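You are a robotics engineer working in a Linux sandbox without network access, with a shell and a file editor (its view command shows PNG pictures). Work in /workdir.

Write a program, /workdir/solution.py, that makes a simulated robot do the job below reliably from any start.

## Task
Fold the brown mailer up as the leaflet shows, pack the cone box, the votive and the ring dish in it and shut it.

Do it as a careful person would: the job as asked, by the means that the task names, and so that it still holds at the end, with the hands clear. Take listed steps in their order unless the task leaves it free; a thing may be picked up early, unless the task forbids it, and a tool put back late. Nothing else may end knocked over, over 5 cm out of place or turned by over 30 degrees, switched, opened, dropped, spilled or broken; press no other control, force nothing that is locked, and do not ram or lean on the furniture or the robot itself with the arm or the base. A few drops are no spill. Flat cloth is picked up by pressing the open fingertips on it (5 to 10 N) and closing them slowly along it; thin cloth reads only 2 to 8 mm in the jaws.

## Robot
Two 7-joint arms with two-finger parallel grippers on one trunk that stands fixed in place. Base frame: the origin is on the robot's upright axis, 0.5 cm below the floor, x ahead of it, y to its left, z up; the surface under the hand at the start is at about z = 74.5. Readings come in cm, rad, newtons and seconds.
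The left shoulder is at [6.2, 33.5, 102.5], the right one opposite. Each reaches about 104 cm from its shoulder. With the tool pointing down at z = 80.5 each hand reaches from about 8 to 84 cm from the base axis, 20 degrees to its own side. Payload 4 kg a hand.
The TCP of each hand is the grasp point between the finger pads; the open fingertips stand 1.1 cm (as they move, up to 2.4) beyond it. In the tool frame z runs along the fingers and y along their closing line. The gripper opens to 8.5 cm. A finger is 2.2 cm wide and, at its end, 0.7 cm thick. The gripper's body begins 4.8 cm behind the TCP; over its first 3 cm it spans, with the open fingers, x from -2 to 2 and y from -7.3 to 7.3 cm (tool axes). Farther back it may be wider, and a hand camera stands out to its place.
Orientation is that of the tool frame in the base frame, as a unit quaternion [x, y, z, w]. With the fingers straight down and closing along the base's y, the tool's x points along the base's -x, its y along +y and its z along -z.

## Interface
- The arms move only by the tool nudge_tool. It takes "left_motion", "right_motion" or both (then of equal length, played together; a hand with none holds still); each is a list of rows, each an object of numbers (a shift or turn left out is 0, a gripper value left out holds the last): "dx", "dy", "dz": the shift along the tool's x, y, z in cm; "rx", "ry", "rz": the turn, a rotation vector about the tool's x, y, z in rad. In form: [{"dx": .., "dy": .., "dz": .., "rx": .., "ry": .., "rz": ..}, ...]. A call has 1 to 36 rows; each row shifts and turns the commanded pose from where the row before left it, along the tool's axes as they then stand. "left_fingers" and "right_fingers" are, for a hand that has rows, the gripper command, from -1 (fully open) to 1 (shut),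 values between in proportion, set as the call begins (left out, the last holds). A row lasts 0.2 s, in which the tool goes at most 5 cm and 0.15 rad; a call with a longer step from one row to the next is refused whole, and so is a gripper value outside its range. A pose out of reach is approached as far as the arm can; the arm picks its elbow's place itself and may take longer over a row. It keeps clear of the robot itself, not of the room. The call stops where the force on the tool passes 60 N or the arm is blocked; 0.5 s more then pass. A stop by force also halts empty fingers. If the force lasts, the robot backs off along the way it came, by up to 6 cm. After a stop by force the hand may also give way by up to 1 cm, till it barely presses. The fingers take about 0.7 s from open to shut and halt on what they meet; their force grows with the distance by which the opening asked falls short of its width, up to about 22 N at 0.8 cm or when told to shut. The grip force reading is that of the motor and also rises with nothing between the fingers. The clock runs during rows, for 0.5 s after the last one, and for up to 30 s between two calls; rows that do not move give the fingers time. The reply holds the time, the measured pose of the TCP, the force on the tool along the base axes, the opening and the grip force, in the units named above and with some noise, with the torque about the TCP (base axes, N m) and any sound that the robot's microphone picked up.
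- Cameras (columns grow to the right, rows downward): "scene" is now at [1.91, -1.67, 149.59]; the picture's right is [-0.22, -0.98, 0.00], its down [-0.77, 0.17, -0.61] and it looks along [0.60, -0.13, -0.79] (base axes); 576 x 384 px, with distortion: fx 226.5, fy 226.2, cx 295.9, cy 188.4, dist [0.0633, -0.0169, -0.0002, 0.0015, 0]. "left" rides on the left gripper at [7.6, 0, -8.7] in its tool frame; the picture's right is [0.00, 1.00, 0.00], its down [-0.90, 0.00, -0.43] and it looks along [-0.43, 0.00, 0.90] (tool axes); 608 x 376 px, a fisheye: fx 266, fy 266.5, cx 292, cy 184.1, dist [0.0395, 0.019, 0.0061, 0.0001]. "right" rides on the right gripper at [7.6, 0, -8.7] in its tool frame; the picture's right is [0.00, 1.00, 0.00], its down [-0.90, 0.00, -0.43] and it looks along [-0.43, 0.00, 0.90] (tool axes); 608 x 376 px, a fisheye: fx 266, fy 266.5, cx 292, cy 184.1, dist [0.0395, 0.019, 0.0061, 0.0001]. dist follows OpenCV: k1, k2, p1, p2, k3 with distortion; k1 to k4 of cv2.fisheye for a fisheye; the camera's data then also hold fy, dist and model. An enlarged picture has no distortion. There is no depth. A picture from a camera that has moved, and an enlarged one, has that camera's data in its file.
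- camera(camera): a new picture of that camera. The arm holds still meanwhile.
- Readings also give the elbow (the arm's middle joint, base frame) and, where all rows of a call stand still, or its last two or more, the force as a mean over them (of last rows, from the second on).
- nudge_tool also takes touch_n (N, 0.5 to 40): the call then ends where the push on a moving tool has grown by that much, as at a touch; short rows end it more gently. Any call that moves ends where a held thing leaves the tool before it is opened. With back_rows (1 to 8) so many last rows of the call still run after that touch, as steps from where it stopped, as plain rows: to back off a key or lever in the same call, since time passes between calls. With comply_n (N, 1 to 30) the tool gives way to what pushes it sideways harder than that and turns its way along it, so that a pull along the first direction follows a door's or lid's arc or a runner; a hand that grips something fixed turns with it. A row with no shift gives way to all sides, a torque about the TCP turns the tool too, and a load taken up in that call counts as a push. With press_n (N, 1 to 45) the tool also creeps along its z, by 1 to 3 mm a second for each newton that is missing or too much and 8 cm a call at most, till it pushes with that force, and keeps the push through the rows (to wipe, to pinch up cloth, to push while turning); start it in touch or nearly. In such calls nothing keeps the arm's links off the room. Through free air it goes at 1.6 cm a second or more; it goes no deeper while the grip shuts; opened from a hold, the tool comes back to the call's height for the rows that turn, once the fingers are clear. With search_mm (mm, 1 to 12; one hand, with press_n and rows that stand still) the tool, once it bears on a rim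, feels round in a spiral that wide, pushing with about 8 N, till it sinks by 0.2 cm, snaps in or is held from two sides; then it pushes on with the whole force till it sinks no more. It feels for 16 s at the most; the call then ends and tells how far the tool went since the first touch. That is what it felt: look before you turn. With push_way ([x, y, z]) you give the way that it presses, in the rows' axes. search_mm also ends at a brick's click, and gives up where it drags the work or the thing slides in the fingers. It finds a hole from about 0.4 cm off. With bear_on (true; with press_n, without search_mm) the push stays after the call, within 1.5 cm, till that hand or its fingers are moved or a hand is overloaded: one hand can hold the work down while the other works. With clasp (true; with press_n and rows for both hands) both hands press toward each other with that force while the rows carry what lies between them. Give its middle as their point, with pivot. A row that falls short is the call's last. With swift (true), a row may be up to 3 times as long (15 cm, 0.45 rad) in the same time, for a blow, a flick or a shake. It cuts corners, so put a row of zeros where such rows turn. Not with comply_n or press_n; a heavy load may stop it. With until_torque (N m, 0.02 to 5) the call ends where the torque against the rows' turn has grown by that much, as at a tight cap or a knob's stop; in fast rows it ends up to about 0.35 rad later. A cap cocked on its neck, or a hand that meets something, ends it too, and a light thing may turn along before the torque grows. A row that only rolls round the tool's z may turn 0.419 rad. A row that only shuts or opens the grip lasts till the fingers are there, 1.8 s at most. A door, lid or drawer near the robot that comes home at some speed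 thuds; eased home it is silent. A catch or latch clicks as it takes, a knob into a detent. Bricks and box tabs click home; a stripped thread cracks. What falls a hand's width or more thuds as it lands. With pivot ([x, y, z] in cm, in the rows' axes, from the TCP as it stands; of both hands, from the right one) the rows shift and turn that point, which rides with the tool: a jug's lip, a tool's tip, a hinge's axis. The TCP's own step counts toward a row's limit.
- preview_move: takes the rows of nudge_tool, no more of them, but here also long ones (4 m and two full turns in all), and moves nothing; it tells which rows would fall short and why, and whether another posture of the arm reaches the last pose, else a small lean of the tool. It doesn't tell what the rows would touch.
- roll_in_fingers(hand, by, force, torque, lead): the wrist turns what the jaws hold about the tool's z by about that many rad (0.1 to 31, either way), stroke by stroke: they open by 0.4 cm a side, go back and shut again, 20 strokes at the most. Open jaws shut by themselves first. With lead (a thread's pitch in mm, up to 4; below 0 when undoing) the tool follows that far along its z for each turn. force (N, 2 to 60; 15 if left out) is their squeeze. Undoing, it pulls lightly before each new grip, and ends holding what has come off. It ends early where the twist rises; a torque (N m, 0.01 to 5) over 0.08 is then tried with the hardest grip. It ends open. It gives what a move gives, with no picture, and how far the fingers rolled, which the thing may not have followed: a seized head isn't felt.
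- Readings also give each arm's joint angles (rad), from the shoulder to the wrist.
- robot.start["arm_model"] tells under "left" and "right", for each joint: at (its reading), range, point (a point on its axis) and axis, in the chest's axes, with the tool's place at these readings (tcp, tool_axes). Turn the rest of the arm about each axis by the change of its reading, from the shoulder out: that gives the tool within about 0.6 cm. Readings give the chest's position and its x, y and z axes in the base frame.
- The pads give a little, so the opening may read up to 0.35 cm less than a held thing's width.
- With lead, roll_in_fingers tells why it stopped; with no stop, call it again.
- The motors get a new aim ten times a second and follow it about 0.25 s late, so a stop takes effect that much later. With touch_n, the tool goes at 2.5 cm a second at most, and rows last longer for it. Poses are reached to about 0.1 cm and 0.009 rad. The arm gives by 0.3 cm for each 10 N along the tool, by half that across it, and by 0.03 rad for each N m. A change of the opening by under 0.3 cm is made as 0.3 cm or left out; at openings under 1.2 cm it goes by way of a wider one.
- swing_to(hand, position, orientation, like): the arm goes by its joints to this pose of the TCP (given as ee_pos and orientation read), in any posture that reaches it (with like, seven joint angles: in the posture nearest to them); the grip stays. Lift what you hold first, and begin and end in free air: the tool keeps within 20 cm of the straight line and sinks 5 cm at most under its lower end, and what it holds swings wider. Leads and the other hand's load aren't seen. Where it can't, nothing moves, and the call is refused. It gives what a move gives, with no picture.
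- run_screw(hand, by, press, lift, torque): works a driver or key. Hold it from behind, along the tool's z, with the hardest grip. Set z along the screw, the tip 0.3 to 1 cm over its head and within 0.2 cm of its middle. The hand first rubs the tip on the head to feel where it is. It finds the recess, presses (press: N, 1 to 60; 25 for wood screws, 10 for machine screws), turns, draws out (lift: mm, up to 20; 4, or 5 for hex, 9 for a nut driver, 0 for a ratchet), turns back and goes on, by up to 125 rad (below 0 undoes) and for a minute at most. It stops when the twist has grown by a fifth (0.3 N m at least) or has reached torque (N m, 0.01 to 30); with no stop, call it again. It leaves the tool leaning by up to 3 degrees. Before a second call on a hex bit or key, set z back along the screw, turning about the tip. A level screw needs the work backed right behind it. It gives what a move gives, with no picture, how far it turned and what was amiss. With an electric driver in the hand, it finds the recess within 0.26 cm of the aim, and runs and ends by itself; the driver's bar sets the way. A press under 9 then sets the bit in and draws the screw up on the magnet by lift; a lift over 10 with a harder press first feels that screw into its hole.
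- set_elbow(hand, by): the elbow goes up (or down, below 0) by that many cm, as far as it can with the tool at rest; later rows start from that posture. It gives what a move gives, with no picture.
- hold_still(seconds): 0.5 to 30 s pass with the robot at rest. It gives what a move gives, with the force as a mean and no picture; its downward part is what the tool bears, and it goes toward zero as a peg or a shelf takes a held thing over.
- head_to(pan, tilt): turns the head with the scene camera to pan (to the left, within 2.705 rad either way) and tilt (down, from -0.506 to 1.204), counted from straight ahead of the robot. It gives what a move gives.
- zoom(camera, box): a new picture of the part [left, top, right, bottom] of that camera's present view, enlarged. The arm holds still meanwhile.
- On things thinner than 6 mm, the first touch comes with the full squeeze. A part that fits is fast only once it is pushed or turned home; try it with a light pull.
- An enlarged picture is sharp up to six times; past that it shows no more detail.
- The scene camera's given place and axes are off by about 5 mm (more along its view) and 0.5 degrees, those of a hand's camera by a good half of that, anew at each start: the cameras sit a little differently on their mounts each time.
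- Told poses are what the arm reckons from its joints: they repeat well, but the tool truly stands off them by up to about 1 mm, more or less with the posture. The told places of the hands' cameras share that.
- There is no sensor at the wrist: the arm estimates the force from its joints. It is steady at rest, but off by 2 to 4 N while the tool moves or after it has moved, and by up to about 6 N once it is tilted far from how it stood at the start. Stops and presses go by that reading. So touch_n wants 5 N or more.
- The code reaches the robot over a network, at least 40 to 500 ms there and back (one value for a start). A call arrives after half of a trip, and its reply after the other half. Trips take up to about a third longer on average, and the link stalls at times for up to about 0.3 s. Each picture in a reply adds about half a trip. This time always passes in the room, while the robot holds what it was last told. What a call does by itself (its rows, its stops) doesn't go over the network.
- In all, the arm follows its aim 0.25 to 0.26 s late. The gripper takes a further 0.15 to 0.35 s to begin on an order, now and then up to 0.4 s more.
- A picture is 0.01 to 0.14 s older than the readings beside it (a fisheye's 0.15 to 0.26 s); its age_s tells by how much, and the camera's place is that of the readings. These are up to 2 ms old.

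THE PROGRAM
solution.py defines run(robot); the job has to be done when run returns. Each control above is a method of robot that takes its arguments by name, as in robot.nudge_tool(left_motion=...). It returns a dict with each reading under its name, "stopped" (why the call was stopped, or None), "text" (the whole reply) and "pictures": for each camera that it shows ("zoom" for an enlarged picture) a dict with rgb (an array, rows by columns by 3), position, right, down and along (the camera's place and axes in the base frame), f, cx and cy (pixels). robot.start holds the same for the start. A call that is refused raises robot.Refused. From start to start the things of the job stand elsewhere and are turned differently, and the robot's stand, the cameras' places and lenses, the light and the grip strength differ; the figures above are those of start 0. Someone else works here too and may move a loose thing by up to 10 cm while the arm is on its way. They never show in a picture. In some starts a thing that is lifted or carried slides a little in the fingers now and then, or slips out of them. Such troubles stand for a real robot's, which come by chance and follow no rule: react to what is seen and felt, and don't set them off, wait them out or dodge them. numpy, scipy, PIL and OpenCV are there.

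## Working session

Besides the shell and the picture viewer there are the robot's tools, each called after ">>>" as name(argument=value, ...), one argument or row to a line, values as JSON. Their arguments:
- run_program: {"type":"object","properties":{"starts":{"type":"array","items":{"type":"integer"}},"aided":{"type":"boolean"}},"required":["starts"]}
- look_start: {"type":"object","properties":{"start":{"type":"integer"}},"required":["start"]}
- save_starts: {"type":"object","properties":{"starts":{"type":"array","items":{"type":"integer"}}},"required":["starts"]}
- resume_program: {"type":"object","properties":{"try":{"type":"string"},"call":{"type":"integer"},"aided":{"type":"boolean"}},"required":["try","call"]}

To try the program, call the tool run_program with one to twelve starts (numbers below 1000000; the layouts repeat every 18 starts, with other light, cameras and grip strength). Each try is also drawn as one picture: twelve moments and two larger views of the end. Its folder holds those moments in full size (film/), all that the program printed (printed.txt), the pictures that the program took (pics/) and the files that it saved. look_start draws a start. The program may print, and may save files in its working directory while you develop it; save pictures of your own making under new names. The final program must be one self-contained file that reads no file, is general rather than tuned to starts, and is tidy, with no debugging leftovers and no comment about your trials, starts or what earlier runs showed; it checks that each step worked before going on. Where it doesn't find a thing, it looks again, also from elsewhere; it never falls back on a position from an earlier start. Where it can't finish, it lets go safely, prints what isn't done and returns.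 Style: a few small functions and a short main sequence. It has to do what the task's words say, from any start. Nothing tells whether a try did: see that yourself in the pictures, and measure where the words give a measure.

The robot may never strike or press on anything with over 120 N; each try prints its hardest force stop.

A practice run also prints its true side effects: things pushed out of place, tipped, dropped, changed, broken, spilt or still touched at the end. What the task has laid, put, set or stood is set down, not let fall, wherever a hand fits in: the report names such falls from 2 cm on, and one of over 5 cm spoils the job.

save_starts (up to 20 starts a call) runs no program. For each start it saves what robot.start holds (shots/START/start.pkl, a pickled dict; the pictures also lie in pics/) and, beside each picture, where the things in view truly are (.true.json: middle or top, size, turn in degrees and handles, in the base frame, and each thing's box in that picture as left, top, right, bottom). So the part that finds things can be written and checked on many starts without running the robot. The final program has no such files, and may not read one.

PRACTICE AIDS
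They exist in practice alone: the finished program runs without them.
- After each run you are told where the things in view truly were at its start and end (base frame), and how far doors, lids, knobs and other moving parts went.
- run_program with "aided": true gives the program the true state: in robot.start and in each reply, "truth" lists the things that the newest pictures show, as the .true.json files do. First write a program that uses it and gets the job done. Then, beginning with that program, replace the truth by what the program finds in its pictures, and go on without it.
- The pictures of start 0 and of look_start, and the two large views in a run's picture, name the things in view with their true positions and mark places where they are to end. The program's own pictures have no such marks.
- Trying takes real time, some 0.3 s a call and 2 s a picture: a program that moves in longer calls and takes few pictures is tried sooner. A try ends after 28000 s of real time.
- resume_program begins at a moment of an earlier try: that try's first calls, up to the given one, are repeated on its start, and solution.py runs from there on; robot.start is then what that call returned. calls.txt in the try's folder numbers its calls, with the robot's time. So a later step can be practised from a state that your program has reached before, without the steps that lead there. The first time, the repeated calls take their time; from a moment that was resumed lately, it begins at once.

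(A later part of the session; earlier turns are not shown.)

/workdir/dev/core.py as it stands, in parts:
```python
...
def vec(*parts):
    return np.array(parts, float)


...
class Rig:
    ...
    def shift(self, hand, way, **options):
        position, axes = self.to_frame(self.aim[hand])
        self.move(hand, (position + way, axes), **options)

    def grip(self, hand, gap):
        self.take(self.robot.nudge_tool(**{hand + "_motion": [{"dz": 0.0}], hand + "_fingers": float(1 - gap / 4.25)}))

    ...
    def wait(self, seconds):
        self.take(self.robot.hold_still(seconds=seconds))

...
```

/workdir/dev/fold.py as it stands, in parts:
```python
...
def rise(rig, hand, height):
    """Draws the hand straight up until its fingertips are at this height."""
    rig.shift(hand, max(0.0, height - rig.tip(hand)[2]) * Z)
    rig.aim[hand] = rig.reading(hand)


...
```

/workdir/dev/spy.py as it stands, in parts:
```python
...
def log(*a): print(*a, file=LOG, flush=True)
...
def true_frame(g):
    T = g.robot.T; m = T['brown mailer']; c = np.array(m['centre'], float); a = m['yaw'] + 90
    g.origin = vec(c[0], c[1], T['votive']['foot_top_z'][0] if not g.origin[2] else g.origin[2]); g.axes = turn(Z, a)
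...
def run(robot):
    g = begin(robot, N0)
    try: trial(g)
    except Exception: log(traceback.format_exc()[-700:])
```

```bash
cd /workdir && ls && ls dev runs | head -100
```

```text
__pycache__
dev
pics
runs
shots
solution.py
start0
tmp
dev:
b
core.py
cv.py
e1.py
e2.py
e3.py
e4.py
e5.py
e6.py
e7.py
fold.py
k
l
lib0.py
m.py
spy.py
t1.py
t2.py
top.py

runs:
002_start4
003_start0
004_start0
005_start0
006_start0
007_start0
008_start0
009_start0
010_start0
011_start0
012_start0
013_start0
014_start0
015_start0
016_start0
017_start0
018_start0
019_start0
020_start0
021_start0
022_start0
023_start0
024_start0
025_start0
026_start0
027_start0
028_start0
029_start0
030_start0
030_start18
```

```bash
cd /workdir/dev && cat core.py
```

```text
import numpy as np
from scipy.optimize import least_squares
from scipy.spatial.transform import Rotation

X, Y, Z = np.eye(3)
SIDE = {"left": 1, "right": -1}
OTHER = {"left": "right", "right": "left"}
PAD = 2.2


class Trouble(Exception):
    """A step could not be done."""


# ---------------------------------------------------------------- geometry

def vec(*parts):
    return np.array(parts, float)


def turn(axis, degrees):
    """Rotation matrix about an axis of any length."""
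    return Rotation.from_rotvec(np.radians(degrees) * np.asarray(axis) / max(np.linalg.norm(axis), 1e-9)).as_matrix()


def tool(spin, u=0.0, v=0.0):
    """Fingers down, spun about the vertical, with the wrist leaning toward u and v (degrees)."""
    return turn(np.cross(Z, [u, v, 0]), np.hypot(u, v)) @ turn(Z, spin) @ np.diag([-1.0, 1, -1])


def tip_length(gap):
    """How far the fingertips stand beyond the TCP at this opening."""
    return np.sqrt(5.75 ** 2 - (gap / 2 - 0.57) ** 2) - 3.31


def tip_offset(axes, gap, facing=None):
    """From the TCP to the middle of the fingertips, or to their working edge that faces a given way."""
    x, y, _ = (0, 0, 0) if facing is None else np.asarray(facing) @ axes
    edge = (PAD / 2 * np.sign(x), 0) if abs(x) > abs(y) else (0, -gap / 2 * np.sign(y))
    return axes @ vec(*edge, tip_length(gap))


def tips_at(point, axes, gap=0.0, facing=None):
    return np.asarray(point, float) - tip_offset(axes, gap, facing), axes


def arm_shape(model, joints):
    """Points and axes of the joints, and the tool's pose, in the chest's axes."""
    R, t, points, axes = np.eye(3), np.zeros(3), [], []
    for point, axis, angle in zip(np.array(model["point"]), np.array(model["axis"]), joints - np.array(model["at"])):
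        points.append(R @ point + t)
        axes.append(R @ axis)
        R = R @ turn(axis, np.degrees(angle))
        t = points[-1] - R @ point
    return np.array(points), np.array(axes), R @ model["tcp"] + t, R @ np.array(model["tool_axes"]).T


def solve_arm(model, position, orientation, joints):
    """Joint angles near `joints`, the third one kept, that give a pose in the chest's axes; None if there are none."""
    joints, free = np.array(joints, float), [0, 1, 3, 4, 5, 6]
    for _ in range(40):
        points, axes, tcp, R = arm_shape(model, joints)
        miss = np.r_[(position - tcp) / 30, Rotation.from_matrix(orientation @ R.T).as_rotvec()]
        if np.linalg.norm(miss) < 2e-3:
            return joints
        J = np.hstack([np.cross(axes, tcp - points) / 30, axes])[free].T
        step = J.T @ np.linalg.solve(J @ J.T + 1e-3 * np.eye(6), miss)
        joints[free] += step * min(1, 0.5 / np.abs(step).max())
    return None


# ---------------------------------------------------------------- motion

class Rig:
    """The robot, driven in the mailer's frame: u toward the lid, v to the left, z up from the table."""

    def __init__(self, robot):
        self.robot, self.state = robot, robot.start
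        self.model = robot.start["arm_model"]
        self.origin, self.axes = np.zeros(3), np.eye(3)
        self.aim = {hand: self.reading(hand) for hand in SIDE}
        self.holder = None

    def reading(self, hand):
        return vec(*self.state[hand + "_ee_pos"]), Rotation.from_quat(self.state[hand + "_orientation"]).as_matrix()

    def to_base(self, pose):
        return self.origin + self.axes @ pose[0], self.axes @ pose[1]

    def to_frame(self, pose):
        return self.axes.T @ (pose[0] - self.origin), self.axes.T @ pose[1]

    def pose(self, hand):
        return self.to_frame(self.reading(hand))

    def gap(self, hand):
        return self.state[hand + "_gripper_width"]

    def tip(self, hand, facing=None):
        position, axes = self.pose(hand)
        return position + tip_offset(axes, self.gap(hand), facing)

    def force(self, hand):
        return self.axes.T @ self.state[hand + "_contact_force"]

    def ride(self, hand):
        """From now on the frame goes along with this hand, which holds the mailer."""
        self.holder = hand and (hand, self.tip(hand), self.pose(hand)[1][:, 1])

    def take(self, reply):
        self.state = reply
        if self.holder:
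            hand, tip, across = self.holder
            self.axes = self.axes @ turn(Z, np.degrees(np.arcsin(np.cross(across, self.pose(hand)[1][:, 1])[2])))
            self.origin[:2] += (self.axes @ (self.tip(hand) - tip))[:2]

    def steps(self, paths, step):
        """The hands' paths as equally many poses in the base frame, each within a row of the one before."""
        out = {hand: [self.aim[hand]] for hand in paths}
        for goals in zip(*paths.values()):
            legs = {}
            for hand, goal in zip(paths, goals):
                (p, R), (q, S) = out[hand][-1], self.to_base(goal)
                legs[hand] = p, R, q - p, Rotation.from_matrix(R.T @ S).as_rotvec()
            count = 1 + int(max(max(np.linalg.norm(d) / step, np.linalg.norm(r) / 0.14) for _, _, d, r in legs.values()))
            for hand, (p, R, d, r) in legs.items():
                out[hand] += [(p + d * k / count, R @ Rotation.from_rotvec(r * k / count).as_matrix()) for k in range(1, count + 1)]
        return out

    def move_both(self, paths, step=3.0, **options):
        """Runs the hands through their poses; returns why the robot stopped early, or None."""
        poses = self.steps(paths, step)
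        total = len(next(iter(poses.values()))) - 1
        for first in range(0, total, 36):
            part = {hand: way[first:first + 37] for hand, way in poses.items()}
            self.take(self.robot.nudge_tool(**{hand + "_motion": rows(way) for hand, way in part.items()}, **options))
            why = "out of reach" if "out of reach" in self.state["text"] else self.state["stopped"]
            self.aim.update({hand: self.reading(hand) if why else way[-1] for hand, way in part.items()})
            if why:
                return why
        return None

    def move(self, hand, *path, step=3.0, **options):
        why = self.move_both({hand: path}, step, **options)
        if why and "left the tool" in why and len(path) == 1:
            why = self.move_both({hand: path}, step, **options)
        if why:
            raise Trouble(f"the {hand} hand was stopped: {why}")

    def touch(self, hand, way, newtons=5.0, step=0.12):
        """Feels along `way`; tells whether the hand met something."""
        position, axes = self.to_frame(self.aim[hand])
        return "force" in (self.move_both({hand: [(position + way, axes)]}, step, touch_n=newtons) or "")

    def shift(self, hand, way, **options):
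        position, axes = self.to_frame(self.aim[hand])
        self.move(hand, (position + way, axes), **options)

    def grip(self, hand, gap):
        self.take(self.robot.nudge_tool(**{hand + "_motion": [{"dz": 0.0}], hand + "_fingers": float(1 - gap / 4.25)}))

    def bear(self, hand, newtons):
        down = self.aim[hand][1].T @ -Z
        self.take(self.robot.nudge_tool(**{hand + "_motion": [{"dz": 0.0}] * 4}, press_n=newtons, bear_on=True, push_way=down.tolist()))
        position, axes = self.reading(hand)
        self.aim[hand] = position - 0.04 * newtons * Z, self.aim[hand][1]

    def wait(self, seconds):
        self.take(self.robot.hold_still(seconds=seconds))

    def posture(self, hand, path):
        """Joint angles at the first pose from which the whole path is run clear of the joints' ends, the elbow high."""
        model, side, chest = self.model[hand], SIDE[hand], vec(*self.state["chest position"])
        low, high = np.array(model["range"]).T
        path = [(p - chest, R) for p, R in map(self.to_base, path)]
        toward = path[0][0] - model["point"][1]
        heading, camera = np.arctan2(toward[1], toward[0]), np.arctan2(path[0][1][1, 0], path[0][1][0, 0])
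        best = -np.inf, None
        for third in ((0, 0.3, -0.3, 0.6, -0.6, -0.9) if hand == "left" else (0.1, 0.4, 0.7, 1.0, 1.3)):
            way = [vec(-side * heading, 0.6, third, 1.4, 0, 1.1, side * (heading - camera))]
            for pose in path:
                way.append(None if way[-1] is None else solve_arm(model, *pose, way[-1]))
            if way[-1] is not None:
                way = np.array(way[1:])
                way[:, 6] -= 2 * np.pi * np.round(way[:, 6].mean() / (2 * np.pi))
                score = min(0.45, np.minimum(way - low, high - way).min()) - 0.1 * abs(third)
                if score > best[0]:
                    best = score, way[0]
        if best[1] is None:
            raise Trouble(f"the {hand} arm has no posture for its next move")
        return best[1]

    def swing(self, hand, *path):
        """Swings to the first pose of a path, in a posture that suits the rest of it."""
        position, axes = self.to_base(path[0])
        self.take(self.robot.swing_to(hand=hand, position=position.tolist(), like=self.posture(hand, path).tolist(),
                                      orientation=Rotation.from_matrix(axes).as_quat().tolist()))
        self.aim[hand] = self.reading(hand)
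        if self.state["stopped"]:
            raise Trouble(f"the {hand} arm was stopped: {self.state['stopped']}")


def rows(poses):
    """Rows for nudge_tool that lead from each pose to the next."""
    steps = [np.r_[R.T @ (q - p), Rotation.from_matrix(R.T @ S).as_rotvec()] for (p, R), (q, S) in zip(poses, poses[1:])]
    return [dict(zip(("dx", "dy", "dz", "rx", "ry", "rz"), step.tolist())) for step in steps]
```

```bash
cd /workdir/dev && cat fold.py; cat spy.py; cat t1.py; cat b l k m.py
```

```text
# ---------------------------------------------------------------- folding

CREASE_TIME = 5.0
HINGE_Z, WALL_U, WALL_V, EAR_V, HEIGHT, EAR = 0.15, 6.15, 9.58, 9.25, 6.11, 5.55


def outward(hand, **lean):
    """Fingers closing along u, the camera on the hand's own side."""
    return tool(180 + 90 * SIDE[hand], **lean)


def rise(rig, hand, height):
    """Draws the hand straight up until its fingertips are at this height."""
    rig.shift(hand, max(0.0, height - rig.tip(hand)[2]) * Z)
    rig.aim[hand] = rig.reading(hand)


def hold_down(rig, hand, u, v, gap, axes):
    """Pins the mailer to the table with two fingertips."""
    over, near = (tips_at((u, v, z), axes, gap) for z in (11, 1.4))
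    rig.grip(hand, gap)
    rig.swing(hand, over, near)
    rig.move(hand, near)
    if not rig.touch(hand, -1.5 * Z):
        raise Trouble("the mailer's floor was not felt")
    rig.bear(hand, 40)
    rig.ride(hand)


def on_flap(hinge, out, degrees, radius):
    """A point on the back of a flap that is raised by this angle."""
    a = np.radians(degrees)
    return hinge + radius * (np.cos(a) * out + np.sin(a) * Z) + HINGE_Z * (np.sin(a) * out - np.cos(a) * Z)


def pry(rig, hand, hinge, out, length, axes, newtons):
    """Lifts a flat flap by its edge with the side of the shut fingers, so that it stays partly up."""
    def finger(degrees, off, up=0.0):
        return tips_at(on_flap(hinge, out, degrees, length) + off * out + up * Z, axes, 0, -out)

    rig.grip(hand, 0)
    rig.swing(hand, finger(0, 0.9, 10), finger(0, 0), finger(160, 0))
    rig.move(hand, finger(0, 0.9, 0.7))
    idle = rig.force(hand)
    rig.touch(hand, -1.3 * Z)
    table, bite = rig.tip(hand)[2], 0.15
    rig.move(hand, finger(0, 0.7, table + 0.06), finger(0, -bite, table + 0.06), step=0.15)
    length = (rig.tip(hand, -out) - hinge) @ out
    rig.move(hand, finger(0, 0.15, table + 0.06), finger(0, 0.1, table - 0.12), finger(0, -bite, table - 0.08), step=0.1)
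    for _ in range(8):
        missing = newtons - (rig.force(hand) - idle) @ out
        log('  edge %.2f z %.2f bite %.2f missing %.1f' % ((rig.tip(hand, -out) - hinge) @ out - length, rig.tip(hand)[2] - table, bite, missing))
        if missing < 1.5:
            break
        bite += min(0.5, missing / 20)
        rig.move(hand, finger(0, -bite, table - 0.05), step=0.1)
    rig.move(hand, *[finger(a, -bite - 0.35 * min(1, a / 15), table) for a in 52 * np.linspace(0.1, 1, 20) ** 2])
    rig.wait(1.5)
    rig.move(hand, finger(42, 1.3), finger(20, 1.2))


def behind(hinge, out, length, axes, degrees):
    """The shut fingers pushing on the back of a flap that is raised by this angle."""
    if degrees < 90:
        point = on_flap(hinge, out, degrees, length - 0.25) - np.interp(degrees, [50, 90], [1.5, 1.0]) * Z
    else:
        point = on_flap(hinge, out, degrees, length - 1.2)
    return tips_at(point, axes, 0, -out)


def crease(rig, hand, way, out):
    """Follows a flap round, holds it there till the crease has set, and lets it back."""
    rig.move(hand, (way[0][0] + 1.4 * out, way[0][1]), *way)
    rig.wait(CREASE_TIME)
    back = way[:len(way) // 3:-2]
    rig.move(hand, *back, (back[-1][0] + 1.5 * out, back[-1][1]))
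    rise(rig, hand, 10)


def fold_front_wall(rig, hand):
    side, axes = SIDE[hand], tool(180)
    pry(rig, hand, vec(-WALL_U, 2.1 * side, HINGE_Z), -X, HEIGHT, axes, 18)
    hinge = vec(-WALL_U, 6.5 * side, HINGE_Z)
    crease(rig, hand, [behind(hinge, -X, HEIGHT, axes, a) for a in range(20, 143, 4)], -X)


def fold_front_ear(rig, hand):
    """Sweeps an ear of the standing front wall round into the box and creases it."""
    side = SIDE[hand]

    def finger(degrees, z=2.0):
        a = np.radians(degrees)
        axes = tool(180, -15 * np.cos(a), 15 * side * max(0, np.sin(a)))
        return tips_at((-6.5 + 4.7 * np.sin(a), side * (EAR_V + 4.7 * np.cos(a)), z), axes)

    rig.grip(hand, 0)
    rig.swing(hand, finger(-60, 10), finger(-60), finger(140))
    rig.move(hand, finger(-60))
    for a, b in ((-60, 10), (10, 50), (50, 90), (90, 115), (115, 135)):
        rig.move(hand, *[finger(a) for a in range(a + 5, b + 1, 5)])
    rig.wait(CREASE_TIME)
    rig.move(hand, *[finger(a) for a in range(135, 40, -10)])
    rise(rig, hand, 10)
    axes = tool(180)
    rig.move(hand, *[tips_at((u, 6 * side, z), axes, 0, X) for u, z in ((-9.5, 10), (-9.5, 5), (-6.3, 5))])
    rig.shift(hand, -2.5 * X, step=0.15)
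    rise(rig, hand, 10)


def fold_back_ear(rig, hand):
    side, axes = SIDE[hand], outward(hand)
    hinge = vec(8.8, side * EAR_V, HINGE_Z)
    pry(rig, hand, hinge, side * Y, EAR, axes, 6)
    crease(rig, hand, [behind(hinge, side * Y, EAR, axes, a) for a in range(20, 157, 4)], side * Y)


def curl_side(rig, hand):
    """Raises a side's outer wall and bends its inner wall over."""
    side, axes = SIDE[hand], outward(hand)
    hinge = vec(-0.5, side * WALL_V, HINGE_Z)
    pry(rig, hand, hinge + 6.3 * side * Y, side * Y, 6.27, axes, 10)
    way = [behind(hinge, side * Y, 12.57, axes, a) for a in range(10, 91, 4)]
    way += [behind(hinge + HEIGHT * Z, side * Y, 6.46, axes, a) for a in range(95, 191, 8)]
    crease(rig, hand, way, side * Y)
    rise(rig, hand, 14)


def raise_back_wall(rig, hand):
    """Takes the back wall by its ear, stands it up and keeps hold of it."""
    def grasp(degrees):
        point = vec(WALL_U, SIDE[hand] * EAR_V, HINGE_Z) + turn(Y, -degrees) @ vec(3.4, 0, 3.85)
        return point, tool(0, u=25 - 0.45 * degrees)

    over = grasp(0)[0] + 8 * Z, grasp(0)[1]
    rig.grip(hand, 3)
    rig.swing(hand, over, grasp(0), grasp(88))
    rig.move(hand, grasp(0))
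    rig.grip(hand, 0)
    for b in (0,22,44,66): rig.move(hand, *[grasp(a) for a in range(b+2, b+23, 2)])


def lock_side(rig, hand, spin):
    """Presses a curled side over the ears, one finger backing its outer wall, and pinches it till the tabs click."""
    side, axes = SIDE[hand], tool(spin)

    def finger(v, z):
        return tips_at((-0.5, side * v, z), axes, rig.gap(hand), side * Y)

    rig.grip(hand, 5.8)
    rig.swing(hand, finger(19, 14), finger(5, 2.5))
    rig.move(hand, finger(19, 9.3))
    for p in ((12,9.3),(8,9.3),(6,8.3),(5,6.5),(5,3.5)):
        rig.move(hand, finger(*p), step=0.6)
    rig.grip(hand, 4)
    rig.move(hand, finger(6.0, 2.4), step=0.4)
    rig.grip(hand, 2.5)
    rig.move(hand, finger(7.5, 2.4), step=0.4)
    rig.grip(hand, 1.5)
    rig.move(hand, finger(8.5, 2.4), step=0.4)
    rig.grip(hand, 0)
    rig.wait(1)
    rig.grip(hand, 3)
    rise(rig, hand, 12)
ARM_MODEL={'left': {'at': [0.35064, 0.42167, -0.35605, 1.3467, 0.14504, 1.39871, 2.43945], 'range': [[-3.05433, 3.05433], [-2.19911, 2.19911], [-3.05433, 3.05433], [0.03491, 2.53073], [-3.05433, 3.05433], [-2.04204, 2.04204], [-3.05433, 3.05433]], 'point': [[6.0, 33.0, -12.84], [6.18, 33.5, 0.0], [14.49, 31.15, 19.2], [22.18, 27.7, 38.48], [37.45, 13.93, 35.0], [45.41, 7.17, 33.19], [45.39, 7.15, 16.44]], 'axis': [[0.0, 0.0, -1.0], [0.3435, 0.9391, 0.0], [0.3844, -0.1406, 0.9124], [0.6207, 0.771, -0.1427], [0.7517, -0.6369, -0.1712], [0.6464, 0.763, -0.0003], [-0.0003, -0.0002, -1.0]], 'slides': [False, False, False, False, False, False, False], 'tcp': [45.39, 7.15, 2.24], 'tool_axes': [[-1.0, 0.0007, 0.0003], [0.0007, 1.0, -0.0002], [-0.0003, -0.0002, -1.0]]}, 'right': {'at': [0.63862, 0.41801, 1.27444, 1.50325, -0.39811, 1.51599, -2.50961], 'range': [[-3.05433, 3.05433], [-2.19911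, 2.19911], [-3.05433, 3.05433], [0.03491, 2.53073], [-3.05433, 3.05433], [-2.04204, 2.04204], [-3.05433, 3.05433]], 'point': [[6.0, -33.0, -12.84], [6.32, -33.43, 0.0], [13.56, -28.85, 19.23], [20.75, -23.28, 38.2], [37.86, -35.12, 36.77], [46.39, -41.37, 36.17], [46.37, -41.35, 19.43]], 'axis': [[0.0, 0.0, 1.0], [-0.5961, 0.8029, 0.0], [-0.326, -0.242, -0.9139], [0.5277, 0.7555, -0.3883], [-0.8046, 0.5911, 0.0567], [0.592, 0.8059, -0.0013], [0.0023, 0.0, 1.0]], 'slides': [False, False, False, False, False, False, False], 'tcp': [46.33, -41.35, 5.22], 'tool_axes': [[-1.0, 0.0016, 0.0023], [0.0016, 1.0, 0.0], [-0.0023, 0.0, -1.0]]}}
import sys, time, traceback, json
np.set_printoptions(precision=2, suppress=True, linewidth=200)
LOG = open('log.txt', 'w'); JL = open('joints.txt', 'w')
def log(*a): print(*a, file=LOG, flush=True)
def f1(v, n=1): return ','.join(f'{x:.{n}f}'.replace('-0.0','0.0') if n==1 else f'{x:.{n}f}' for x in v)
class Spy:
    def __init__(s, robot, n=0):
        s._r = robot; s.start = dict(robot.start); s.start.setdefault('arm_model', ARM_MODEL); s.Refused = robot.Refused; s.n = n; s.rig = None
        s.T = {t['name']: t for t in s.start.get('truth') or []}; s.shown = {}; s.scene = s.start['pictures'].get('scene')
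        if 'left_ee_pos' not in s.start: s.start.update(s.hold_still(seconds=0.5))
    def __getattr__(s, name):
        def call(**k):
            fr = [f for f in traceback.extract_stack() if f.name not in ('call','move','move_both','touch','shift','grip','bear','wait','swing','<lambda>')][-1]
            try: r = getattr(s._r, name)(**k)
            except s.Refused as e:
                log('REFUSED', name, fr.name, str(e)[:300]); raise
            s.n += 1
            now = {t['name']: t for t in r.get('truth') or []}; s.T.update(now)
            if 'left_ee_pos' in r and s.rig:
                g = s.rig; old = g.state; g.state = r
                hs = [h for h in SIDE if h + '_motion' in k or k.get('hand') == h] or list(SIDE)
                A = {''.join(w[0] for w in n[13:].split()): round(t['now']) for n, t in sorted(now.items()) if 'now' in t}
                m = now.get('brown mailer')
                if m: A['M'] = f1(np.round(g.axes.T @ (np.array(m['centre']) - g.origin) * 4) / 4) + f"y{round(m['yaw'] + 90 - np.degrees(np.arctan2(g.axes[1,0], g.axes[0,0])))}t{m['tilt']}"
                ch = {a: b for a, b in A.items() if s.shown.get(a, 0) != b}; s.shown.update(A)
                tag = {'nudge_tool': 'T' if 'touch_n' in k else 'P' if 'press_n' in k else 'G' if any(h + '_fingers' in k for h in SIDE) else '', 'swing_to': 'S', 'hold_still': 'W'}.get(name, name)
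                log(f"{s.n} {fr.name} {tag}", *[f"{h[0]}[{f1(g.tip(h))}]w{g.gap(h):.2f} F[{f1(g.force(h),0)}]" for h in hs], *[f'{a}={b}' for a, b in ch.items()])
                print(s.n, fr.name, tag, *[f"{h[0]} {f1(r[h+'_joint angles'],2)} e {f1(r[h+'_elbow'],0)}" for h in SIDE], file=JL, flush=True)
                g.state = old
                extra = [l for l in r['text'].split('\n') if not l.startswith(('time_s', 'left_', 'right_', 'chest', 'head', 'left joints', 'right joints', 'truth', 'stops so far', 'hardest press')) and 'changed by as much' not in l and 'mean' not in l]
                if extra: log('   !', ' | '.join(extra)[:220])
            return r
        return call
def true_frame(g):
    T = g.robot.T; m = T['brown mailer']; c = np.array(m['centre'], float); a = m['yaw'] + 90
    g.origin = vec(c[0], c[1], T['votive']['foot_top_z'][0] if not g.origin[2] else g.origin[2]); g.axes = turn(Z, a)
def begin(robot, n=0):
    spy = Spy(robot, n); g = Rig(spy); spy.rig = g
    if spy.T: true_frame(g)
    return g
def shot(g, at=(0, 0, 3), half=20):
    s = g.robot
    if s.scene is None: s.scene = s.camera(camera='scene')['pictures']['scene']
    c = s.scene; d = g.origin + g.axes @ np.array(at, float) - c['position']; zc = d @ c['along']
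    x, y, w = c['cx'] + c['f'] * (d @ c['right']) / zc, c['cy'] + c['f'] * (d @ c['down']) / zc, c['f'] * half / zc
    s.zoom(camera='scene', box=[int(x - w), int(y - w / 1.5), int(x + w), int(y + w / 1.5)])
def run(robot):
    g = begin(robot, N0)
    try: trial(g)
    except Exception: log(traceback.format_exc()[-700:])
def trial(g):
    hold_down(g, 'right', 7.5, -1.5, 8, outward('right', v=-20))
    fold_front_wall(g,'left')
    fold_front_ear(g, 'left'); curl_side(g,'left')
    lock_side(g,'left',180)
    g.shift('left',12*Y)
    shot(g)
#!/bin/bash
# b trial [first call number]
cd /workdir; { cat dev/core.py dev/fold.py dev/see.py dev/main.py dev/spy.py dev/$1.py 2>/dev/null; echo; echo "N0=${2:-0}"; } > solution.py; python3 -m py_compile solution.py
#!/bin/bash
d=$(ls -d /workdir/runs/* | sort -t/ -k4 -n | tail -1); [ -n "$1" ] && d=$(ls -d /workdir/runs/$(printf %03d $1)_*)
echo $d; cat $d/log.txt
#!/bin/bash
/workdir/dev/l $1 | grep -E '=|^ |Trouble|REF|Error' | grep -v -E '^ +(File|~|\^|try:|raise)' | cut -c1-210
#!/usr/bin/env python3
"""montage: m.py [run] [first:last] [cols] [scale]"""
import sys,glob,os
from PIL import Image,ImageDraw
a=sys.argv[1:]+['']*4
runs=sorted(glob.glob('/workdir/runs/*'),key=lambda s:int(os.path.basename(s).split('_')[0]))
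d=runs[-1] if a[0] in ('','-') else [r for r in runs if int(os.path.basename(r).split('_')[0])==int(a[0])][0]
fs=[f for f in sorted(glob.glob(d+'/pics/*.png')) if not os.path.basename(f).startswith('000_')]
if a[1] not in ('','-'):
    if ':' in a[1]: fs=eval('fs[%s]'%a[1])
    else: fs=[fs[int(k)] for k in a[1].split(',')]
cols=int(a[2] or min(3,len(fs))); sc=float(a[3] or 1)
w,h=int(592*sc),int(384*sc)
W=Image.new('RGB',(w*cols,h*((len(fs)+cols-1)//cols)))
for k,f in enumerate(fs):
    im=Image.open(f).convert('RGB'); im=im.resize((int(im.width*sc),int(im.height*sc)),Image.LANCZOS)
    ImageDraw.Draw(im).text((3,3),os.path.basename(f)[:-4],fill=(255,255,0)); W.paste(im,(w*(k%cols),h*(k//cols)))
W.save('/workdir/tmp/a.png'); print(d,len(fs))
```

```bash
cd /workdir && cat > dev/l <<'EOF'
#!/bin/bash
# l [run[_start]]
if [ -z "$1" ]; then n=$(ls /workdir/runs | cut -d_ -f1 | sort -n | tail -1); else n=$(printf %03d $((10#$1))); fi
for d in /workdir/runs/${n}_start${2:-*}; do echo $d; cat $d/log.txt; done
EOF
cat > dev/k <<'EOF'
#!/bin/bash
/workdir/dev/l "$@" | grep -E '=|^ |Trouble|REF|Error|runs/' | grep -v -E '^ +(File|~|\^|try:|raise)' | cut -c1-210
EOF
dev/l 30 0 | tail -32; ls runs/030_start0 runs/030_start0/pics; ls start0 start0/pics pics
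```

```text
  edge -0.01 z 0.00 bite 0.66 missing 1.2
45 pry  l[-0.5,20.1,5.0]w0.00 F[1,3,-0] liw=47 low=1 lwt=14 M=0.2,0.0,0.2y1t0
46 pry W l[-0.4,20.2,5.0]w0.00 F[1,3,-0] r[7.6,-1.5,0.4]w8.67 F[-2,-1,40]
47 pry  l[-0.5,24.2,2.2]w0.00 F[-1,0,0] liw=23 low=0 lwt=1
48 crease  l[-0.5,5.5,6.2]w0.00 F[2,2,3] lfe=107 liw=91 low=93 lwt=14
49 crease W l[-0.5,5.5,6.2]w0.00 F[2,1,3] r[7.6,-1.5,0.4]w8.67 F[-2,-1,40] liw=93 lwt=12 M=0.2,0.0,0.2y0t0
50 crease  l[-0.5,18.9,9.1]w0.00 F[-1,-0,-2] lfe=88 liw=49 low=40 lwt=0
51 rise  l[-0.4,18.9,9.9]w0.00 F[0,1,-2]
52 rise  l[-0.5,19.0,14.1]w0.00 F[-0,1,-1]
53 lock_side G l[-0.5,18.9,14.5]w5.75 F[0,1,-2]
54 lock_side S l[-0.5,21.9,13.9]w5.75 F[-0,1,-0]
55 lock_side  l[-0.5,21.9,9.4]w5.75 F[0,-1,0]
56 lock_side  l[-0.6,15.0,9.3]w5.75 F[-0,3,0] liw=57 low=60 lwt=2
57 lock_side  l[-0.6,11.0,9.3]w5.75 F[-1,2,-1] liw=61 low=80 lwt=3
58 lock_side  l[-0.6,9.0,8.3]w5.75 F[-0,3,2] lfe=89 liw=69 low=89 lwt=4
59 lock_side  l[-0.6,7.9,6.6]w5.81 F[0,1,2] lfe=93 liw=87 low=91 lwt=8
60 lock_side  l[-0.7,7.9,3.6]w5.81 F[-1,1,2] lfe=92 liw=118 lwt=10
61 lock_side G l[-0.7,7.7,3.3]w4.08 F[-0,-2,0] lfe=90 liw=126 low=90 lwt=9
62 lock_side  l[-0.6,8.0,2.7]w4.05 F[1,-1,5] liw=127 lwt=14
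63 lock_side G l[-0.6,8.2,2.5]w2.89 F[-0,1,4] fw=80 liw=125 lwt=26
64 lock_side  l[-0.6,8.4,2.5]w2.51 F[2,-2,-1] liw=124 lwt=32
   ! stopped in row 3 (left hand): the held thing left the tool; the commanded pose is now the measured one
65 lock_side  l[-0.7,8.7,2.4]w2.57 F[-1,-7,-1] liw=125 lwt=34
66 lock_side G l[-0.6,8.7,2.3]w1.81 F[-1,-4,-0] fw=81 liw=124 lwt=42
67 lock_side  l[-0.7,9.0,2.2]w1.49 F[2,-3,-1] liw=123 lwt=49
   ! stopped in row 2 (left hand): the held thing left the tool; the commanded pose is now the measured one
68 lock_side  l[-0.7,9.3,2.2]w1.51 F[-0,-5,-4] fw=82 liw=124 lwt=51
69 lock_side G l[-0.6,9.2,2.2]w0.92 F[1,-6,-1] liw=123 lwt=56
70 lock_side W l[-0.6,9.2,2.1]w0.92 F[1,-6,-1] r[7.6,-1.5,0.4]w8.67 F[-2,-1,40] lwt=57
71 lock_side G l[-0.7,9.2,2.3]w3.05 F[-1,1,1] liw=117 lwt=48
72 rise  l[-0.5,9.5,12.2]w3.00 F[-0,1,-2] fw=79 lfe=87 liw=74 low=53 lwt=30
73 trial  l[-0.4,21.4,12.2]w3.00 F[1,1,0] liw=73
runs/030_start0:
calls.txt
film
film.png
joints.txt
log.txt
pics
printed.txt
solution.py

runs/030_start0/pics:
000_left.json
000_left.png
000_right.json
000_right.png
000_scene.json
000_scene.png
097_zoom.json
097_zoom.png
pics:

start0:
pics

start0/pics:
000_left.json
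000_left.png
000_right.json
000_right.png
000_scene.json
000_scene.png
```

View /workdir/start0/pics/000_scene.png

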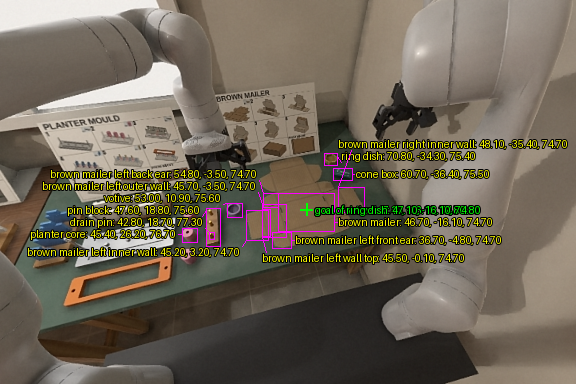

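```bash
cd /workdir && sed -n 66,74p runs/030_start0/calls.txt | cut -c1-200; cat dev/t2.py; cat > dev/t2.py <<'EOF'
def trial(g):
    g.wait(0.5); true_frame(g)
    for _ in range(5):
        try: g.shift('left', vec(0,-0.05,-0.2), step=0.1)
        except Trouble as e: log(e)
    g.wait(1)
    g.grip('left',3)
    rise(g,'left',12)
    g.wait(1)
EOF
dev/b t2 70
```

```text
66 171.9 s nudge_tool
67 173.6 s nudge_tool
68 174.7 s nudge_tool
69 176.1 s nudge_tool
70 177.8 s hold_still
71 179.9 s nudge_tool
72 181.4 s nudge_tool
73 183.2 s nudge_tool
74 183.4 s zoom
def trial(g):
    g.ride('right')
    fold_front_ear(g, 'left'); curl_side(g,'left')
    lock_side(g,'left',180)
    g.shift('left',12*Y)
    shot(g)
```

>>> resume_program(
  try="030_start0",
  call=70,
  aided=true,
)

```text
start 0: the program ran to its end; ended at 193 s after 10 calls; force stops 0; side effects: mailer is still touched; mailer back is still touched; picture: runs/031_start0/film.png
truly, at the start (base frame, cm): brown mailer middle [46.7, -16.1, 74.7], turned -86.0 degrees; cone box middle [60.7, -36.4, 75.5], turned -120.0 degrees; brown mailer inside top [47.1, -16.1, 74.8], turned -86.0 degrees; votive middle [53.0, 10.9, 75.6], turned -176.0 degrees; ring dish middle [70.8, -34.3, 75.4], turned 152.0 degrees; drain pin middle [47.6, 18.8, 77.3], turned -89.0 degrees; drain pin middle [42.8, 18.7, 77.3], turned -89.0 degrees; brown mailer left inner wall middle [45.2, 3.2, 74.7], turned to 0.0 degrees (shut 90.0, open 0.0); drain pin middle [52.4, 18.9, 77.3], turned -89.0 degrees; brown mailer left wall top middle [45.5, -0.1, 74.7], turned to 0.0 degrees (shut 90.0, open 0.0); pin block middle [47.6, 18.8, 75.6], turned -89.0 degrees; brown mailer left outer wall middle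 [45.7, -3.5, 74.7], turned to 0.0 degrees (shut 90.0, open 0.0); brown mailer left back ear middle [54.8, -3.5, 74.7], turned to 0.0 degrees (shut 90.0, open 0.0); brown mailer left front ear middle [36.7, -4.8, 74.7], turned to -0.0 degrees (shut 90.0, open 0.0); brown mailer right inner wall middle [48.1, -35.4, 74.7], turned to 0.0 degrees (shut 90.0, open 0.0); planter core middle [45.4, 26.2, 76.7], turned 91.0 degrees
truly, at the end (base frame, cm): brown mailer middle [47.7, -16.0, 74.7], turned -86.0 degrees; cone box middle [60.7, -36.4, 75.5], turned -120.0 degrees; brown mailer inside top [48.1, -16.0, 74.8], turned -86.0 degrees; votive middle [53.0, 10.9, 75.6], turned -176.0 degrees; ring dish middle [70.8, -34.3, 75.4], turned 152.0 degrees; brown mailer back wall middle [56.9, -15.4, 74.7], turned to -0.0 degrees (shut 90.0, open 0.0); brown mailer left inner wall middle [47.1, -5.5, 81.3], turned to 73.5 degrees (shut 90.0, open 0.0); brown mailer left wall top middle [46.9, -2.7, 79.9], turned to 33.0 degrees (shut 90.0, open 0.0); brown mailer right back ear middle [57.5, -27.4, 74.7], turned to 0.1 degrees (shut 90.0, open 0.0); brown mailer left front ear middle [43.1, -6.9, 78.1], turned to 87.5 degrees (shut 90.0, open 0.0); brown mailer lid middle [65.9, -14.9, 74.7], turned to 0.2 degrees (shut 90.0, open 0.0); brown mailer left outer wall middle [47.0, -4.6, 77.1], turned to 52.7 degrees (shut 90.0, open 0.0); brown mailer right outer wall middle [48.5, -28.6, 74.7], turned to 0.0 degrees (shut 90.0, open 0.0); brown mailer left back ear middle [56.0, -3.5, 74.7], turned to 0.1 degrees (shut 90.0, open 0.0); brown mailer right lid wing middle [66.7, -25.6, 74.7], turned to 0.1 degrees (shut 90.0, open 0.0); brown mailer front wall middle [41.0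, -16.4, 77.6], turned to 78.9 degrees (shut 90.0, open 0.0)
truly, parts that move: brown mailer left inner wall turns from 90 (shut) to 0 (open) degrees: 0 at the start, 0 to 127.4 on the way, 73.5 at the end; brown mailer left wall top turns from 90 (shut) to 0 (open) degrees: 0 at the start, 0 to 58.6 on the way, 33 at the end; brown mailer left outer wall turns from 90 (shut) to 0 (open) degrees: 0 at the start, 0 to 93.3 on the way, 52.7 at the end; brown mailer left back ear turns from 90 (shut) to 0 (open) degrees: 0 at the start, 0 to 0.1 on the way, 0.1 at the end; brown mailer left front ear turns from 90 (shut) to 0 (open) degrees: -0 at the start, -1.9 to 150.7 on the way, 87.5 at the end; brown mailer right inner wall turns from 90 (shut) to 0 (open) degrees: 0 at the start, 0 to 0 on the way, -0 at the end; brown mailer back wall turns from 90 (shut) to 0 (open) degrees: -0 at the start, -0 to -0 on the way, -0 at the end; brown mailer right back ear turns from 90 (shut) to 0 (open) degrees: 0 at the start, 0 to 0.1 on the way, 0.1 at the end
```

```bash
cd /workdir && dev/l
```

```text
/workdir/runs/031_start0
71 trial W l[-0.9,9.3,2.2]w0.92 F[1,-6,-1] r[7.3,-1.6,0.4]w8.67 F[-2,-1,40] fw=82 lfe=90 liw=123 low=90 lwt=57 M=0.0,0.0,0.2y0t0
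72 trial  l[-0.9,9.3,2.2]w0.92 F[-0,-4,-1] liw=122
73 trial  l[-0.9,9.3,2.2]w0.92 F[-2,-2,2]
74 trial  l[-0.9,9.3,2.2]w0.92 F[-4,0,6] lwt=58
75 trial  l[-0.9,9.2,2.1]w0.92 F[-5,3,10]
76 trial  l[-0.9,9.2,2.1]w0.92 F[-5,4,13] liw=121
77 trial W l[-0.9,9.2,2.1]w0.92 F[-5,4,13] r[7.3,-1.5,0.4]w8.67 F[-1,-1,40] lwt=59
78 trial G l[-0.8,9.2,2.2]w3.05 F[1,1,1] liw=114 lwt=50
79 rise  l[-0.7,9.3,11.2]w3.00 F[0,1,-3] fw=79 lfe=88 liw=74 low=53 lwt=33
80 trial W l[-0.6,9.2,11.2]w3.00 F[1,1,-2] r[7.3,-1.5,0.4]w8.67 F[-2,-1,40]
```

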